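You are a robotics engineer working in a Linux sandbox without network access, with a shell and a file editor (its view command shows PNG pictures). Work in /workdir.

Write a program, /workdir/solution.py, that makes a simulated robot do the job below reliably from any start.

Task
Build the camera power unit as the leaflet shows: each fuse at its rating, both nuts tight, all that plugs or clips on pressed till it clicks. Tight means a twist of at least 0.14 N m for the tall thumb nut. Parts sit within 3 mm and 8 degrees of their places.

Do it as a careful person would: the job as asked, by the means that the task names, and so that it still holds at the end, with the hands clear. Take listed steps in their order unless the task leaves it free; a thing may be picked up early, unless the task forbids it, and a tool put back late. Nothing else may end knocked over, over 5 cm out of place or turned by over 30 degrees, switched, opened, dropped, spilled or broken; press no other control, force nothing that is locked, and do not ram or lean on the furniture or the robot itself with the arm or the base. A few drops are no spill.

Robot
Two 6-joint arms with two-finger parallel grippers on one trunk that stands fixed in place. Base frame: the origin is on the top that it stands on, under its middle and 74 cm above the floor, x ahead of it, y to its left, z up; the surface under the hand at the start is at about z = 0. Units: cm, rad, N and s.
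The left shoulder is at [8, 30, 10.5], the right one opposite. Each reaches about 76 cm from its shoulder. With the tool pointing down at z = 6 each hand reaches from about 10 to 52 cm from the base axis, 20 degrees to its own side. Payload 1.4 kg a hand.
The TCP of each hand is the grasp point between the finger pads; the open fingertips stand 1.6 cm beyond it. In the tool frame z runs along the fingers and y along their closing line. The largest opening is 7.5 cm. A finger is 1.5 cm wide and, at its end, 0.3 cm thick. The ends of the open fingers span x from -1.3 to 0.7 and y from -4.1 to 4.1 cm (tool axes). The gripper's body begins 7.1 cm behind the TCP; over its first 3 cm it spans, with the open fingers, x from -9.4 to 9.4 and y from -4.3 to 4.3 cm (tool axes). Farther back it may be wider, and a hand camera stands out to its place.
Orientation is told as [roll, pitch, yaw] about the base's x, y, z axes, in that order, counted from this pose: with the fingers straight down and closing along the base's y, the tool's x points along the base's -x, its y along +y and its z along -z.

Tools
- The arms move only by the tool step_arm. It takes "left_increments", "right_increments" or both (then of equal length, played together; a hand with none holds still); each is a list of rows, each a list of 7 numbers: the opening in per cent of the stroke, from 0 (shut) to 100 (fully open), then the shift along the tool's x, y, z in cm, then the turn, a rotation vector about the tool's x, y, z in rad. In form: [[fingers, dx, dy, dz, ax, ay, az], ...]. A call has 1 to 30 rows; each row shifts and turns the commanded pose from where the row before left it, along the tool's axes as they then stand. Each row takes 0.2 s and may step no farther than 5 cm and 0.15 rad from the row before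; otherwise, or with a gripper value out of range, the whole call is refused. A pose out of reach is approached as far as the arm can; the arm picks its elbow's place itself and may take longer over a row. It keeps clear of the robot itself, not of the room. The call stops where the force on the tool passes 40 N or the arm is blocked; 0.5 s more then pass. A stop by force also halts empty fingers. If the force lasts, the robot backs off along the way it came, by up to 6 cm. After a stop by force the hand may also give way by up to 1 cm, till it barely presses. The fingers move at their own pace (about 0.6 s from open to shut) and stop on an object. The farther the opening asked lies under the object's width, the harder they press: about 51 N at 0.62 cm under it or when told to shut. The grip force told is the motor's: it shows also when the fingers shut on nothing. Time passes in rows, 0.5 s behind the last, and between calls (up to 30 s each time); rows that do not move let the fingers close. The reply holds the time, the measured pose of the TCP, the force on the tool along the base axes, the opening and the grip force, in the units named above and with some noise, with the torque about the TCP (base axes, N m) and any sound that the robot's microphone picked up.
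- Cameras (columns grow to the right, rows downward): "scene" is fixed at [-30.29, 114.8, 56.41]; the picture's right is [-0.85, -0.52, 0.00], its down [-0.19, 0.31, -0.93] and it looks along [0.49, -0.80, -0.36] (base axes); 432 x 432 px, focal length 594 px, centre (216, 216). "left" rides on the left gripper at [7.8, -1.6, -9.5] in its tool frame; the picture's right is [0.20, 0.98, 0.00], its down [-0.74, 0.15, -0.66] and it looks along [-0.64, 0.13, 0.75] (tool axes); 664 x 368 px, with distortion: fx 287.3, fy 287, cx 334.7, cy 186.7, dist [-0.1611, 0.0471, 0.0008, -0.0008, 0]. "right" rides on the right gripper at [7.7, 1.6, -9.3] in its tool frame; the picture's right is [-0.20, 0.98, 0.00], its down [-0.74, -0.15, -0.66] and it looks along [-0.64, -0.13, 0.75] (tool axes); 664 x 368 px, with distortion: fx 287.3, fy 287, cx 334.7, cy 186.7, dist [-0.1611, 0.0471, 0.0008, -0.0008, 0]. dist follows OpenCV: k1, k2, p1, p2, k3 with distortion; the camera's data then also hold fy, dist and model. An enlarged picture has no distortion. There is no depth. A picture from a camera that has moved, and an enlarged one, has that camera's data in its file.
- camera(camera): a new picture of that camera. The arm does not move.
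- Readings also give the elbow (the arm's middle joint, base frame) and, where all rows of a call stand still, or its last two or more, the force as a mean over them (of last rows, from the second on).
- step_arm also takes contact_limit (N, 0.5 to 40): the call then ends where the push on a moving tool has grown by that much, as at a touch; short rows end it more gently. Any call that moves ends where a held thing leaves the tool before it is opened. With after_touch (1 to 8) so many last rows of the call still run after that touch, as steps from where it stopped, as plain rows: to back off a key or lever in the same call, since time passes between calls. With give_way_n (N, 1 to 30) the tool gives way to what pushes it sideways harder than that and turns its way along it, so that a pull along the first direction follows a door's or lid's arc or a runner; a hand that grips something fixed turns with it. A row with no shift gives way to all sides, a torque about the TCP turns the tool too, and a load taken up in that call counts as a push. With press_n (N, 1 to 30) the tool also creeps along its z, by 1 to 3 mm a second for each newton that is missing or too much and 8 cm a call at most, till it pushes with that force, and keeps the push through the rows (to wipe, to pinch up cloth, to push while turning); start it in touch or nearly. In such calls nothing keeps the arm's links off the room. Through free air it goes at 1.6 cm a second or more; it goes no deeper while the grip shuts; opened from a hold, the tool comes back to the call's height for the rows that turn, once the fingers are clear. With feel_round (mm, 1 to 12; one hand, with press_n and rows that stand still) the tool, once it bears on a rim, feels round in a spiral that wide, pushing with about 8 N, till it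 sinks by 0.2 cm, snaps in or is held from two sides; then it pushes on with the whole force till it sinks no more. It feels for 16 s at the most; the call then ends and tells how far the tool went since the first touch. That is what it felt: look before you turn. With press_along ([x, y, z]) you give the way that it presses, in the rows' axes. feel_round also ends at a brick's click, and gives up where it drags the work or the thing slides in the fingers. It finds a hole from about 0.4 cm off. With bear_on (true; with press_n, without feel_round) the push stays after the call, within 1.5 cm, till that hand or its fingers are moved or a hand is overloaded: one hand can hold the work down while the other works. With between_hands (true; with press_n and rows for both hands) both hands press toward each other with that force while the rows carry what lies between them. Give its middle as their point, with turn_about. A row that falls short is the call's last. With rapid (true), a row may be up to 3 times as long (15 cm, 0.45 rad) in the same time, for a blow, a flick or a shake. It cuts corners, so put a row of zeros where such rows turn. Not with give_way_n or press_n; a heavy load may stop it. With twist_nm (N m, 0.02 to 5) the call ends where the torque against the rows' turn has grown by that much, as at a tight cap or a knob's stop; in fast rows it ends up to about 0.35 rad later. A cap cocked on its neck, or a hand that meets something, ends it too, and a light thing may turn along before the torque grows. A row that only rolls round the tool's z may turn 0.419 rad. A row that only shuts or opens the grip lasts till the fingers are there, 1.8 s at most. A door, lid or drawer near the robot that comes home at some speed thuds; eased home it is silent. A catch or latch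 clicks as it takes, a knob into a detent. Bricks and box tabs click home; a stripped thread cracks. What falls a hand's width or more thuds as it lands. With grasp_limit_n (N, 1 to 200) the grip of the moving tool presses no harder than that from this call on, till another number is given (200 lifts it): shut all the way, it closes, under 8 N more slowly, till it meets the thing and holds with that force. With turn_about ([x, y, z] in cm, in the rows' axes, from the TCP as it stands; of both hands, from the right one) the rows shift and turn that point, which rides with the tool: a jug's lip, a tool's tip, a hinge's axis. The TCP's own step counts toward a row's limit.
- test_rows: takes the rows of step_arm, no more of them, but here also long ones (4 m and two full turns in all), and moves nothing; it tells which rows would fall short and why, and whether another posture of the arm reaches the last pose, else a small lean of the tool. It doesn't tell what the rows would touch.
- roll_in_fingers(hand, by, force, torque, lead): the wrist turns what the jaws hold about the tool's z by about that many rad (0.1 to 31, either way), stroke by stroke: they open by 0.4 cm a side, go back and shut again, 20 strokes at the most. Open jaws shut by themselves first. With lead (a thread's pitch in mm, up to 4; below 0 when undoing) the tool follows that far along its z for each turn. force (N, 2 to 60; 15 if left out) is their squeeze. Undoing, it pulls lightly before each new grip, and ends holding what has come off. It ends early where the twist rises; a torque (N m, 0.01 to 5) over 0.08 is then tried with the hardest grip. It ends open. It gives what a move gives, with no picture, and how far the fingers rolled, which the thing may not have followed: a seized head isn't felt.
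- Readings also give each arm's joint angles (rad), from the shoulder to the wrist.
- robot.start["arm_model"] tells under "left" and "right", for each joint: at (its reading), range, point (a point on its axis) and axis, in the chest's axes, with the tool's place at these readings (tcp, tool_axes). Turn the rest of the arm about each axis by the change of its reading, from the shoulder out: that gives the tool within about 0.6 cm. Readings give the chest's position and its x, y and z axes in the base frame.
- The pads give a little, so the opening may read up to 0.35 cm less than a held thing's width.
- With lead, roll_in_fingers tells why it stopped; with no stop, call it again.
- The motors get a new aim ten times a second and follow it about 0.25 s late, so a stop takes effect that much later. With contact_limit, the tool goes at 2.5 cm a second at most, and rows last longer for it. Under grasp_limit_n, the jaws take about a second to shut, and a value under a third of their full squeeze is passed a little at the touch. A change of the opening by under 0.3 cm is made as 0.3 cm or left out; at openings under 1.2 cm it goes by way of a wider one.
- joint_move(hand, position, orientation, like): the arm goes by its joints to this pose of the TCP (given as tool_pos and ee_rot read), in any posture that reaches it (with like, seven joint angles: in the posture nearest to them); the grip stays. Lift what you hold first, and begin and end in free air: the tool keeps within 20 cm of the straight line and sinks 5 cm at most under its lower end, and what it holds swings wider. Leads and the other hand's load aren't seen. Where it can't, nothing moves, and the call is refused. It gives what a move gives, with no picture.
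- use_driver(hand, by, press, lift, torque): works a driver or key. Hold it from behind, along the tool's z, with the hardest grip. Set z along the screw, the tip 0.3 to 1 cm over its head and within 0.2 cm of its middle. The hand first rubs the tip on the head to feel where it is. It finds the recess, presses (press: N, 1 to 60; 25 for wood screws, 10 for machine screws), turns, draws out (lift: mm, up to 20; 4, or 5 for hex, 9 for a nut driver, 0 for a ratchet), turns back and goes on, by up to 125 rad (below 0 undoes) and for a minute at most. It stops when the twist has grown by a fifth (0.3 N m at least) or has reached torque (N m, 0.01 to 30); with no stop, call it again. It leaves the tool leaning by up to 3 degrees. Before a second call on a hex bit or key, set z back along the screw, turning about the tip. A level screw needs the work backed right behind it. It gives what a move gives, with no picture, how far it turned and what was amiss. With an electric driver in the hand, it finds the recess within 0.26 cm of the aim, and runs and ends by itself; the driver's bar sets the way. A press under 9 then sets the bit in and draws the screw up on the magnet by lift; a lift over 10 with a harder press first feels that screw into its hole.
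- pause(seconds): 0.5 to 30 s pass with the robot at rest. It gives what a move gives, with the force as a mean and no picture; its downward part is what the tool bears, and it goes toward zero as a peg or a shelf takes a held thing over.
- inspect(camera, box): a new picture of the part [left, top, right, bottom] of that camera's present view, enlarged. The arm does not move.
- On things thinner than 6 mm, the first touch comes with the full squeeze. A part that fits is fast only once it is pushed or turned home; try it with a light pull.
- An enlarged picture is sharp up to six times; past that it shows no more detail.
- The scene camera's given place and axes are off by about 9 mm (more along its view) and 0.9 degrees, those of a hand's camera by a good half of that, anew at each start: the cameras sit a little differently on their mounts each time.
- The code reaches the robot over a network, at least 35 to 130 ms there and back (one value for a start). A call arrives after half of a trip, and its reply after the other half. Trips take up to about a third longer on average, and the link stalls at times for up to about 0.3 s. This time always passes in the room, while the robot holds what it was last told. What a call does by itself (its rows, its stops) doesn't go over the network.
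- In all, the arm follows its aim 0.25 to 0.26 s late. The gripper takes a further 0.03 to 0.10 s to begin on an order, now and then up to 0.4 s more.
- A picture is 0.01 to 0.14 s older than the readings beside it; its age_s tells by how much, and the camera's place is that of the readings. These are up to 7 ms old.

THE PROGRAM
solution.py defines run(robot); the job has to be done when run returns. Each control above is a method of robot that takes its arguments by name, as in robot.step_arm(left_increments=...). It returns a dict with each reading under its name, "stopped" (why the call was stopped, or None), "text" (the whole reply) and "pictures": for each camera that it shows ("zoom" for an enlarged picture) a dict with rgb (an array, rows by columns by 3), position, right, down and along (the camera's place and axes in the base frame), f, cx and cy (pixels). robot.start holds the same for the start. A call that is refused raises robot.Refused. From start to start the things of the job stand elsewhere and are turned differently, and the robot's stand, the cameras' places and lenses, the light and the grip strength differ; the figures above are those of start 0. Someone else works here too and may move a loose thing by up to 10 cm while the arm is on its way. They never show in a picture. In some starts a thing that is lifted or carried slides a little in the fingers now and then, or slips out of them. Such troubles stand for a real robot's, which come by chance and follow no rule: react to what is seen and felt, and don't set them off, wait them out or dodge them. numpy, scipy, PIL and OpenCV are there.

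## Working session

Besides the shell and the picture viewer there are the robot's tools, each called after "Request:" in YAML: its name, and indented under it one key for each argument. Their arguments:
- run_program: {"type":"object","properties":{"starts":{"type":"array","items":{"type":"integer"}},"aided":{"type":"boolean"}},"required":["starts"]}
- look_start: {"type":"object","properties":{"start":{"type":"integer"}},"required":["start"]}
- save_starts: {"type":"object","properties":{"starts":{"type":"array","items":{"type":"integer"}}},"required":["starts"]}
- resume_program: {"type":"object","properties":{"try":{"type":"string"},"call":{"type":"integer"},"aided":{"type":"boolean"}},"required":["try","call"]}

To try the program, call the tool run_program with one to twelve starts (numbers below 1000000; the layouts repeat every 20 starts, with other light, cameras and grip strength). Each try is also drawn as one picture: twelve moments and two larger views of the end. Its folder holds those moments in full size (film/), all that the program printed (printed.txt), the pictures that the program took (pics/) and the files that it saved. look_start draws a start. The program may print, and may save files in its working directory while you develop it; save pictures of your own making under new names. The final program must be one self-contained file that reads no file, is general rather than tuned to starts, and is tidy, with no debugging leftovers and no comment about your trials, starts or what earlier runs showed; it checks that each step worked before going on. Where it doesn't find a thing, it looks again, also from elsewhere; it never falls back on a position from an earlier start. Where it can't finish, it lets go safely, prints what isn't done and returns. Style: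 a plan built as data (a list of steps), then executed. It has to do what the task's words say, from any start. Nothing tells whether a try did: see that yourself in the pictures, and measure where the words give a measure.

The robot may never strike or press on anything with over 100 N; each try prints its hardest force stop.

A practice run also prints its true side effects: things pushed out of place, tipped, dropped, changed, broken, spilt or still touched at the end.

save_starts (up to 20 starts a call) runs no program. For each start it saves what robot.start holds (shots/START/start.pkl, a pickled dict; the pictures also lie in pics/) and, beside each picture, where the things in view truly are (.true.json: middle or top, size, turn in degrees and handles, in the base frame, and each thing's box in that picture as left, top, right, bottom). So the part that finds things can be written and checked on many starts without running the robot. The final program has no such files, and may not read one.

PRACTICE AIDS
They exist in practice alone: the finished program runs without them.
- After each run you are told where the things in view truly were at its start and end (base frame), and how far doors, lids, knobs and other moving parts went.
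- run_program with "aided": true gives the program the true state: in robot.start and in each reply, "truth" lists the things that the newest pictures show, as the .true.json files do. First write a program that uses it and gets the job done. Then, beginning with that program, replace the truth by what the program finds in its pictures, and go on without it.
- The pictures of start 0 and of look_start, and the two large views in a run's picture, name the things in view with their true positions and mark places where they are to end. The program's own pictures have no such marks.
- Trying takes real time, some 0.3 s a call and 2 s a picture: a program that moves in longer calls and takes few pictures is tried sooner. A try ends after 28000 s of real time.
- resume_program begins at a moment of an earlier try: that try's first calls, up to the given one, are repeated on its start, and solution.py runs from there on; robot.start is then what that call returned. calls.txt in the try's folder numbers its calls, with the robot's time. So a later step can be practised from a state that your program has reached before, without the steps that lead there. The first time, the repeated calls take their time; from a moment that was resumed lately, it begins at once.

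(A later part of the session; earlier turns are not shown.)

Request:
run_program:
  starts: [8,9,10,11,12,13,14,15]
  aided: true

```text
start 8: the program ran to its end; ended at 320 s after 177 calls; force stops 0; side effects: none; picture: runs/018_start8/film.png
truly, at the start (base frame, cm): supply module middle [46.1, 32.1, 2.3], turned -180.0 degrees; standby block battery middle [49.3, -21.7, 3.5], turned -6.0 degrees; purple blade fuse middle [36.0, 21.0, 1.9], turned -90.0 degrees; terminal block middle [15.5, 12.5, 0.6], turned 102.0 degrees; red blade fuse middle [36.0, 30.0, 1.9], turned -90.0 degrees; terminal block middle [20.5, 13.8, 0.6], turned 154.0 degrees; grey blade fuse middle [32.8, 16.8, 1.2], turned 39.0 degrees; terminal block middle [27.2, 17.4, 1.5], turned -9.0 degrees; orange blade fuse middle [36.0, 25.5, 1.9], turned -90.0 degrees; terminal block middle [51.3, 3.9, 1.5], turned 89.0 degrees; fuse guard middle [28.8, -25.5, 1.6], turned 119.0 degrees; plug-in relay middle [50.7, -11.1, 2.0], turned -177.0 degrees; round buzzer middle [39.6, -40.4, 1.0], turned 178.0 degrees; tamper contact middle [25.8, -42.9, 0.6], turned -68.0 degrees; tall thumb nut middle [47.5, 2.2, 1.8], turned 161.0 degrees; tall thumb nut middle [45.5, 16.4, 1.8], turned 47.0 degrees
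truly, at the end (base frame, cm): supply module middle [41.0, 3.7, 2.9], turned -90.0 degrees; standby block battery middle [49.3, -21.7, 3.5], turned -6.0 degrees; terminal block middle [15.5, 12.5, 0.6], turned 102.0 degrees; terminal block middle [20.5, 13.8, 0.6], turned 154.0 degrees; grey blade fuse middle [32.8, 16.8, 1.2], turned 39.0 degrees; terminal block middle [27.2, 17.4, 1.5], turned -9.0 degrees; terminal block middle [51.3, 3.9, 1.5], turned 89.0 degrees; fuse guard middle [28.8, -25.5, 1.6], turned 119.0 degrees; plug-in relay middle [50.7, -11.1, 2.0], turned -177.0 degrees; round buzzer middle [39.6, -40.4, 1.0], turned 178.0 degrees; tall thumb nut middle [47.5, 2.0, 1.8], turned -152.0 degrees; tall thumb nut middle [45.7, 16.3, 1.8], turned 1.0 degrees; battery clip middle [50.6, -33.4, 2.1], turned 51.0 degrees; blue job board middle [39.0, -2.0, 1.1], turned -90.0 degrees; power unit chassis middle [36.5, -2.0, 2.1], turned -90.0 degrees; power unit leaflet middle [63.6, -0.3, 13.3], turned -90.0 degrees
[ 155  327] DONE supply module
[ 313  591] FAILED thumb nut limit
[ 319  732] FAILED thumb nut the thumb nut could not be brought to its place

start 9: the program ran to its end; ended at 548 s after 373 calls; force stops 0; side effects: none; picture: runs/018_start9/film.png
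truly, at the start (base frame, cm): supply module middle [49.3, 31.9, 2.3], turned -143.0 degrees; standby block battery middle [48.5, -17.6, 3.5], turned 8.0 degrees; purple blade fuse middle [38.5, 27.5, 1.2], turned -56.0 degrees; terminal block middle [30.0, 37.9, 1.5], turned -120.0 degrees; red blade fuse middle [36.0, 35.0, 1.9], turned -90.0 degrees; terminal block middle [18.8, 18.1, 0.6], turned -147.0 degrees; grey blade fuse middle [36.0, 21.5, 1.9], turned -90.0 degrees; terminal block middle [19.0, 9.5, 0.6], turned 145.0 degrees; orange blade fuse middle [32.8, 30.5, 1.2], turned -91.0 degrees; terminal block middle [41.0, 18.5, 1.5], turned 97.0 degrees; fuse guard middle [28.6, -35.0, 0.7], turned 178.0 degrees; plug-in relay middle [50.0, -1.7, 2.0], turned -120.0 degrees; round buzzer middle [42.0, -35.6, 1.4], turned 161.0 degrees; tamper contact middle [42.9, -37.7, 0.6], turned 45.0 degrees; tall thumb nut middle [49.6, 21.8, 1.8], turned 131.0 degrees; tall thumb nut middle [41.1, 22.9, 1.8], turned 19.0 degrees
truly, at the end (base frame, cm): supply module middle [49.3, 31.9, 2.3], turned -143.0 degrees; standby block battery middle [48.5, -17.6, 3.5], turned 8.0 degrees; purple blade fuse middle [38.5, 27.5, 1.2], turned -56.0 degrees; terminal block middle [30.0, 37.9, 1.5], turned -120.0 degrees; red blade fuse middle [36.0, 35.0, 1.9], turned -90.0 degrees; terminal block middle [18.8, 18.1, 0.6], turned -147.0 degrees; grey blade fuse middle [36.0, 21.5, 1.9], turned -90.0 degrees; terminal block middle [30.7, 9.8, 3.4], turned -91.0 degrees; orange blade fuse middle [32.8, 30.5, 1.2], turned -91.0 degrees; terminal block middle [30.7, 13.2, 3.4], turned -91.0 degrees; fuse guard middle [28.6, -35.0, 0.7], turned 178.0 degrees; plug-in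 relay middle [31.0, -0.8, 4.3], turned -89.0 degrees; tamper contact middle [41.5, -1.0, 2.9], turned -90.0 degrees; tall thumb nut middle [49.4, 21.7, 1.8], turned 177.0 degrees; tall thumb nut middle [41.1, 22.7, 1.8], turned -27.0 degrees; power unit chassis middle [36.5, 3.0, 2.1], turned -90.0 degrees
[ 219  326] DONE relay
[ 233  512] FAILED buzzer the buzzer could not be brought to its place
[ 346  636] DONE tamper contact
[ 441  764] DONE terminal block
[ 548  907] DONE terminal block

start 10: the program ran to its end; ended at 346 s after 224 calls; force stops 0; side effects: none; picture: runs/018_start10/film.png
truly, at the start (base frame, cm): supply module middle [45.1, 28.1, 2.3], turned 11.0 degrees; standby block battery middle [40.5, -22.0, 3.5], turned -90.0 degrees; terminal block middle [14.3, 5.7, 0.6], turned 104.0 degrees; grey blade fuse middle [31.0, 16.5, 1.9], turned -90.0 degrees; terminal block middle [16.5, 12.3, 0.6], turned 136.0 degrees; fuse guard middle [25.0, -24.2, 1.6], turned 1.0 degrees; plug-in relay middle [45.3, -7.9, 2.0], turned 79.0 degrees; round buzzer middle [36.1, -40.2, 1.0], turned -63.0 degrees; tamper contact middle [35.2, -28.1, 1.5], turned 89.0 degrees; tall thumb nut middle [44.0, 15.0, 2.9], turned -90.0 degrees; tall thumb nut middle [35.1, 16.8, 1.8], turned 110.0 degrees; battery clip middle [44.7, -37.9, 1.8], turned 68.0 degrees; orange t-shirt middle [41.1, 46.9, 4.6], its own corners (two of the hem, then the upper outer ends) [[45.5, 56.8, 0.2], [43.5, 53.5, 0.1], [37.1, 56.5, 3.0], [38.6, 56.6, 0.4]], the middle of its top edge [38.9, 41.0, 7.8], 12% lying open; blue job board middle [34.0, -2.0, 1.1], turned -90.0 degrees; power unit chassis middle [31.5, -2.0, 2.1], turned -90.0 degrees;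 power unit leaflet middle [58.3, -2.0, 13.3], turned -90.0 degrees
truly, at the end (base frame, cm): supply module middle [45.1, 28.1, 2.3], turned 11.0 degrees; standby block battery middle [31.5, -11.4, 4.1], turned -90.0 degrees; terminal block middle [14.3, 5.7, 0.6], turned 104.0 degrees; grey blade fuse middle [31.0, 16.5, 1.9], turned -90.0 degrees; terminal block middle [16.5, 12.3, 0.6], turned 136.0 degrees; terminal block middle [25.7, 1.4, 3.4], turned -91.0 degrees; fuse guard middle [25.0, -24.2, 1.6], turned 1.0 degrees; plug-in relay middle [45.3, -7.9, 2.0], turned 79.0 degrees; round buzzer middle [36.1, -40.2, 1.0], turned -63.0 degrees; tamper contact middle [35.2, -28.1, 1.5], turned 89.0 degrees; tall thumb nut middle [35.6, 17.0, 1.8], turned 41.0 degrees; battery clip middle [31.5, -11.4, 4.9], turned 91.0 degrees; power unit chassis middle [31.5, -2.0, 2.1], turned -90.0 degrees; blue job board middle [34.0, -2.0, 1.1], turned -90.0 degrees; power unit leaflet middle [58.3, -2.0, 13.3], turned -90.0 degrees
[ 159  211] DONE battery
[ 237  324] DONE battery clip
[ 346  468] DONE terminal block

start 11: the program ran to its end; ended at 314 s after 141 calls; force stops 0; side effects: none; picture: runs/018_start11/film.png
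truly, at the start (base frame, cm): supply module middle [36.2, 24.2, 2.3], turned 71.0 degrees; standby block battery middle [40.5, -22.0, 3.5], turned -90.0 degrees; terminal block middle [20.8, 23.2, 1.5], turned -114.0 degrees; terminal block middle [13.3, 8.2, 0.6], turned 59.0 degrees; terminal block middle [14.5, 16.4, 0.6], turned -39.0 degrees; terminal block middle [43.7, 8.6, 1.5], turned -174.0 degrees; fuse guard middle [23.3, -38.2, 1.6], turned 88.0 degrees; plug-in relay middle [26.9, -21.2, 2.0], turned -104.0 degrees; round buzzer middle [34.1, -41.2, 1.0], turned 15.0 degrees; tamper contact middle [35.5, -34.9, 1.5], turned -154.0 degrees; tall thumb nut middle [44.0, 15.0, 2.9], turned -90.0 degrees; tall thumb nut middle [38.0, 15.0, 2.9], turned -90.0 degrees; battery clip middle [47.2, -31.9, 1.9], turned 6.0 degrees; orange t-shirt middle [41.1, 46.9, 4.6], its own corners (two of the hem, then the upper outer ends) [[45.5, 56.8, 0.2], [43.5, 53.5, 0.1], [37.1, 56.5, 3.0], [38.6, 56.6, 0.4]], the middle of its top edge [38.9, 41.0, 7.8], 12% lying open; blue job board middle [34.0, -2.0, 1.1], turned -90.0 degrees; power unit chassis middle [31.5, -2.0, 2.1], turned -90.0 degrees
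truly, at the end (base frame, cm): supply module middle [36.2, 24.2, 2.3], turned 71.0 degrees; standby block battery middle [40.5, -22.0, 3.5], turned -90.0 degrees; terminal block middle [20.8, 23.2, 1.5], turned -114.0 degrees; terminal block middle [13.3, 8.2, 0.6], turned 59.0 degrees; terminal block middle [14.5, 16.4, 0.6], turned -39.0 degrees; terminal block middle [43.7, 8.6, 1.5], turned -174.0 degrees; fuse guard middle [29.5, 3.1, 3.6], turned 90.0 degrees; plug-in relay middle [26.9, -21.2, 2.0], turned -104.0 degrees; round buzzer middle [34.1, -41.2, 1.0], turned 15.0 degrees; tamper contact middle [35.5, -34.9, 1.5], turned -154.0 degrees; battery clip middle [47.2, -31.9, 1.9], turned 6.0 degrees; power unit chassis middle [31.5, -2.0, 2.1], turned -90.0 degrees; blue job board middle [34.0, -2.0, 1.1], turned -90.0 degrees; power unit leaflet middle [58.3, -2.0, 13.3], turned -90.0 degrees
[ 106  186] FAILED 3 A fuse the 3 A fuse could not be brought to its place
[ 135  233] FAILED 10 A fuse the 10 A fuse could not be brought to its place
[ 166  279] FAILED 2 A fuse the 2 A fuse could not be brought to its place
[ 192  326] FAILED 5 A fuse the 5 A fuse could not be brought to its place
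[ 314  481] DONE fuse guard

start 12: the program ran to its end; ended at 399 s after 290 calls; force stops 0; side effects: none; picture: runs/018_start12/film.png
truly, at the start (base frame, cm): supply module middle [43.6, 32.2, 2.2], turned -164.0 degrees; standby block battery middle [32.6, -16.8, 3.5], turned 174.0 degrees; purple blade fuse middle [20.2, 26.1, 2.1], turned -82.0 degrees; terminal block middle [23.4, 25.3, 1.5], turned 158.0 degrees; red blade fuse middle [23.0, 36.8, 1.2], turned -104.0 degrees; terminal block middle [10.5, 16.0, 0.6], turned 4.0 degrees; terminal block middle [17.2, 22.1, 1.5], turned 38.0 degrees; terminal block middle [37.6, -3.9, 1.5], turned -175.0 degrees; fuse guard middle [21.1, -34.7, 1.5], turned 93.0 degrees; round buzzer middle [34.6, -32.4, 1.9], turned -170.0 degrees; tamper contact middle [27.9, -31.7, 1.5], turned -96.0 degrees; tall thumb nut middle [39.0, 20.0, 2.9], turned -90.0 degrees; tall thumb nut middle [33.0, 20.0, 2.9], turned -90.0 degrees; battery clip middle [38.8, -27.5, 2.1], turned 33.0 degrees; orange t-shirt middle [36.1, 51.9, 4.6], its own corners (two of the hem, then the upper outer ends) [[40.5, 61.8, 0.2], [38.5, 58.5, 0.1], [32.1, 61.5, 3.0], [33.6, 61.6, 0.4]], the middle of its top edge [33.9, 46.0, 7.8], 12% lying open; power unit leaflet middle [53.3, 3.0, 13.3], turned -90.0 degrees
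truly, at the end (base frame, cm): standby block battery middle [32.6, -16.8, 3.5], turned 174.0 degrees; purple blade fuse middle [20.2, 26.1, 2.1], turned -82.0 degrees; terminal block middle [23.4, 25.3, 1.5], turned 158.0 degrees; red blade fuse middle [23.0, 36.8, 1.2], turned -104.0 degrees; terminal block middle [10.5, 16.0, 0.6], turned 4.0 degrees; terminal block middle [17.2, 22.1, 1.5], turned 38.0 degrees; orange blade fuse middle [26.9, 32.7, 1.3], turned -6.0 degrees; fuse guard middle [21.1, -34.7, 1.5], turned 93.0 degrees; round buzzer middle [34.6, -32.4, 1.9], turned -170.0 degrees; tamper contact middle [27.9, -31.7, 1.5], turned -96.0 degrees; tall thumb nut middle [42.9, 20.0, 1.7], turned -13.0 degrees; tall thumb nut middle [33.0, 20.0, 2.9], turned -90.0 degrees; battery clip middle [38.8, -27.5, 2.1], turned 33.0 degrees; power unit leaflet middle [53.3, 3.0, 13.3], turned -90.0 degrees; blue job board middle [29.0, 3.0, 1.1], turned -90.0 degrees; power unit chassis middle [26.5, 3.0, 2.1], turned -90.0 degrees
[ 176  240] DONE supply module
[ 267  369] FAILED thumb nut the thumb nut could not be brought to its place
[ 398  592] FAILED thumb nut the thumb nut could not be brought to its place

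start 13: the program ran to its end; ended at 563 s after 376 calls; force stops 0; side effects: none; picture: runs/018_start13/film.png
truly, at the start (base frame, cm): supply module middle [50.4, 28.8, 2.3], turned -89.0 degrees; standby block battery middle [45.5, -22.0, 3.5], turned -90.0 degrees; red blade fuse middle [33.5, 29.5, 1.2], turned 73.0 degrees; terminal block middle [33.5, 37.5, 0.6], turned 5.0 degrees; grey blade fuse middle [32.7, 15.2, 1.2], turned 78.0 degrees; terminal block middle [15.9, 12.8, 0.6], turned -172.0 degrees; orange blade fuse middle [36.0, 25.5, 1.9], turned -90.0 degrees; terminal block middle [50.6, 10.3, 1.5], turned 149.0 degrees; fuse guard middle [29.0, -27.5, 2.4], turned -90.0 degrees; plug-in relay middle [35.5, -20.5, 3.0], turned -90.0 degrees; round buzzer middle [44.0, -31.3, 1.9], turned 113.0 degrees; tamper contact middle [32.6, -36.1, 1.5], turned -87.0 degrees; tall thumb nut middle [49.0, 15.0, 2.9], turned -90.0 degrees; tall thumb nut middle [38.3, 16.3, 1.8], turned 66.0 degrees; battery clip middle [47.4, -36.6, 2.1], turned 48.0 degrees; orange t-shirt middle [46.1, 46.9, 4.6], its own corners (two of the hem, then the upper outer ends) [[50.5, 56.8, 0.2], [48.5, 53.5, 0.1], [42.1, 56.5, 3.0], [43.6, 56.6, 0.4]], the middle of its top edge [43.9, 41.0, 7.8], 12% lying open
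truly, at the end (base frame, cm): supply module middle [50.4, 28.8, 2.3], turned -89.0 degrees; purple blade fuse middle [26.4, 18.9, 1.2], turned -126.0 degrees; terminal block middle [13.4, 17.3, 0.6], turned -5.0 degrees; red blade fuse middle [33.4, 29.5, 1.2], turned 73.0 degrees; terminal block middle [33.5, 37.5, 0.6], turned 5.0 degrees; grey blade fuse middle [32.7, 15.2, 1.2], turned 78.0 degrees; terminal block middle [30.0, 21.0, 2.2], turned 90.0 degrees; orange blade fuse middle [36.0, 25.5, 1.9], turned -90.0 degrees; terminal block middle [30.7, 8.2, 3.5], turned -92.0 degrees; fuse guard middle [29.0, -27.5, 2.4], turned -90.0 degrees; plug-in relay middle [31.0, -5.8, 4.3], turned -91.0 degrees; round buzzer middle [35.1, -5.8, 3.2], turned 112.0 degrees; tamper contact middle [41.5, -6.0, 2.9], turned -90.0 degrees; tall thumb nut middle [49.0, 15.0, 2.9], turned -90.0 degrees; tall thumb nut middle [38.5, 16.2, 1.8], turned 20.0 degrees; battery clip middle [47.4, -36.6, 2.1], turned 48.0 degrees
[ 162  230] DONE relay
[ 202  293] DONE buzzer
[ 300  431] DONE tamper contact
[ 489  688] FAILED terminal block limit
[ 563  778] FAILED 130, in travel
    if not self.command(forward(np.array(postures))[0]):
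           ~~~~~~~~~~~~^^^^^^^^^^^^^^^^^^^^^^^^^^^^^^^^
  File "solution.py", line 1110, in command
    reply = self.take(self.robot.step_arm(**{self.side + "_increments": rows}, **options))
                      ~~~~~~~~~~~~~~~~~~~^^^^^^^^^^^^^^^^^^^^^^^^^^^^^^^^^^^^^^^^^^^^^^^^
  File "solution.py", line 2176, in call
    r=getattr(s.r,name)(**k);s.n+=1;s.add(r);return r
           ~~~~~~~~~~~~^^
Refused: row 1 steps farther than a row can; nothing moved

start 14: the program ran to its end; ended at 316 s after 220 calls; force stops 0; side effects: none; picture: runs/018_start14/film.png
truly, at the start (base frame, cm): supply module middle [41.5, 30.0, 2.3], turned -90.0 degrees; standby block battery middle [40.5, -17.0, 3.5], turned -90.0 degrees; purple blade fuse middle [28.0, 28.0, 1.2], turned -143.0 degrees; red blade fuse middle [31.0, 35.0, 1.9], turned -90.0 degrees; terminal block middle [5.5, 14.7, 0.6], turned 174.0 degrees; grey blade fuse middle [28.1, 24.0, 1.2], turned 136.0 degrees; terminal block middle [21.0, 20.8, 1.5], turned 87.0 degrees; orange blade fuse middle [31.0, 30.5, 1.9], turned -90.0 degrees; terminal block middle [44.7, 12.5, 1.5], turned -2.0 degrees; fuse guard middle [25.5, -20.9, 1.6], turned 100.0 degrees; plug-in relay middle [42.7, 0.4, 2.0], turned 7.0 degrees; round buzzer middle [39.3, -32.3, 1.9], turned 26.0 degrees; tamper contact middle [35.7, -25.7, 1.5], turned -81.0 degrees; tall thumb nut middle [42.8, 18.1, 1.8], turned 171.0 degrees; tall thumb nut middle [38.0, 20.0, 2.9], turned -90.0 degrees; battery clip middle [46.5, -32.7, 1.7], turned 73.0 degrees
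truly, at the end (base frame, cm): supply module middle [41.5, 30.0, 2.3], turned -90.0 degrees; standby block battery middle [31.4, -6.3, 4.1], turned -90.0 degrees; purple blade fuse middle [28.0, 28.0, 1.2], turned -143.0 degrees; terminal block middle [16.3, 8.3, 0.6], turned -143.0 degrees; red blade fuse middle [31.0, 35.0, 1.9], turned -90.0 degrees; terminal block middle [5.5, 14.7, 0.6], turned 174.0 degrees; grey blade fuse middle [28.1, 24.0, 1.2], turned 136.0 degrees; terminal block middle [21.0, 20.8, 1.5], turned 87.0 degrees; orange blade fuse middle [31.0, 30.5, 1.9], turned -90.0 degrees; terminal block middle [25.7, 6.4, 3.4], turned -91.0 degrees; fuse guard middle [25.5, -20.9, 1.6], turned 100.0 degrees; plug-in relay middle [42.7, 0.4, 2.0], turned 7.0 degrees; tall thumb nut middle [42.7, 17.6, 1.8], turned -120.0 degrees; tall thumb nut middle [38.0, 20.0, 2.9], turned -90.0 degrees; power unit chassis middle [31.5, 3.0, 2.1], turned -90.0 degrees; blue job board middle [34.0, 3.0, 1.1], turned -90.0 degrees
[ 148  204] DONE battery
[ 225  313] DONE battery clip
[ 316  440] DONE terminal block

start 15: the program ran to its end; ended at 599 s after 462 calls; force stops 0; side effects: none; picture: runs/018_start15/film.png
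truly, at the start (base frame, cm): supply module middle [49.8, 27.2, 2.3], turned -147.0 degrees; standby block battery middle [46.8, -22.2, 3.5], turned -11.0 degrees; purple blade fuse middle [26.2, 19.4, 1.2], turned 156.0 degrees; terminal block middle [21.9, 13.0, 0.6], turned 66.0 degrees; red blade fuse middle [36.0, 30.0, 1.9], turned -90.0 degrees; terminal block middle [25.9, 0.1, 1.5], turned -165.0 degrees; terminal block middle [32.4, 28.5, 1.5], turned 89.0 degrees; orange blade fuse middle [36.0, 25.5, 1.9], turned -90.0 degrees; terminal block middle [30.0, 16.5, 2.2], turned -90.0 degrees; fuse guard middle [38.3, -36.2, 1.6], turned -90.0 degrees; plug-in relay middle [31.8, -21.3, 2.0], turned 132.0 degrees; round buzzer middle [39.2, -26.5, 1.9], turned 39.0 degrees; tamper contact middle [43.2, -42.2, 0.6], turned -80.0 degrees; tall thumb nut middle [49.5, 9.0, 1.8], turned -108.0 degrees; tall thumb nut middle [43.0, 15.0, 2.9], turned -90.0 degrees; battery clip middle [50.6, -37.5, 1.9], turned -63.0 degrees
truly, at the end (base frame, cm): supply module middle [49.8, 27.2, 2.3], turned -148.0 degrees; standby block battery middle [46.8, -22.2, 3.5], turned -11.0 degrees; terminal block middle [21.9, 13.0, 0.6], turned 66.0 degrees; terminal block middle [25.9, 0.1, 1.5], turned -165.0 degrees; terminal block middle [32.4, 28.5, 1.5], turned 89.0 degrees; terminal block middle [30.0, 16.5, 2.2], turned -90.0 degrees; fuse guard middle [34.5, 3.1, 3.6], turned 90.0 degrees; plug-in relay middle [31.8, -21.3, 2.0], turned 132.0 degrees; round buzzer middle [39.2, -26.5, 1.9], turned 39.0 degrees; tamper contact middle [43.2, -42.2, 0.6], turned -80.0 degrees; tall thumb nut middle [50.0, 8.9, 1.8], turned -39.0 degrees; battery clip middle [50.6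, -37.7, 1.8], turned -60.0 degrees; power unit chassis middle [36.5, -2.0, 2.1], turned -90.0 degrees; blue job board middle [39.0, -2.0, 1.1], turned -90.0 degrees; power unit leaflet middle [64.0, -6.7, 13.3], turned -90.0 degrees
[ 151  221] DONE 3 A fuse
[ 262  434] DONE 10 A fuse
[ 408  665] DONE 2 A fuse
[ 526  902] DONE 5 A fuse
[ 599  997] DONE fuse guard
```

```bash
cd /workdir; ls; wc -l src/*.py dev/*.py; ls runs | tail -30
```

```text
dev
pics
runs
shots
solution.py
src
start0
v
   127 src/a_geom.py
   170 src/b_solid.py
    90 src/c_bench.py
    80 src/c_parts.py
   201 src/d_vision.py
   151 src/d_vision2.py
    30 src/d_vision3.py
   116 src/e_arm.py
   286 src/f_move.py
   190 src/g_scene.py
   186 src/h_grasp.py
   181 src/i_look.py
   308 src/j_hands.py
    22 dev/armerr.py
    14 dev/armfit.py
     6 dev/build.py
    37 dev/cal_bench.py
    34 dev/cal_chassis.py
    26 dev/cal_chassis2.py
    29 dev/cal_chassis3.py
    26 dev/cal_finger.py
    42 dev/cal_parts.py
    49 dev/ex.py
    36 dev/kin.py
    59 dev/models.py
    14 dev/mont.py
    12 dev/poses.py
    10 dev/show.py
     5 dev/sol.py
     1 dev/t1.py
    24 dev/t2.py
    36 dev/t3.py
    64 dev/t_aid.py
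    88 dev/t_collect.py
    18 dev/t_find.py
    13 dev/t_fric.py
    11 dev/t_fric2.py
    29 dev/t_plan.py
    28 dev/t_rec.py
    19 dev/t_run.py
   117 dev/tools.py
  2985 total
012_start0
012_start7
013_start7
014_start0
014_start3
014_start7
015_start20
015_start7
016_start104
016_start20
016_start41
016_start62
016_start7
016_start83
017_start0
017_start1
017_start2
017_start3
017_start4
017_start5
017_start6
017_start7
018_start10
018_start11
018_start12
018_start13
018_start14
018_start15
018_start8
018_start9
```

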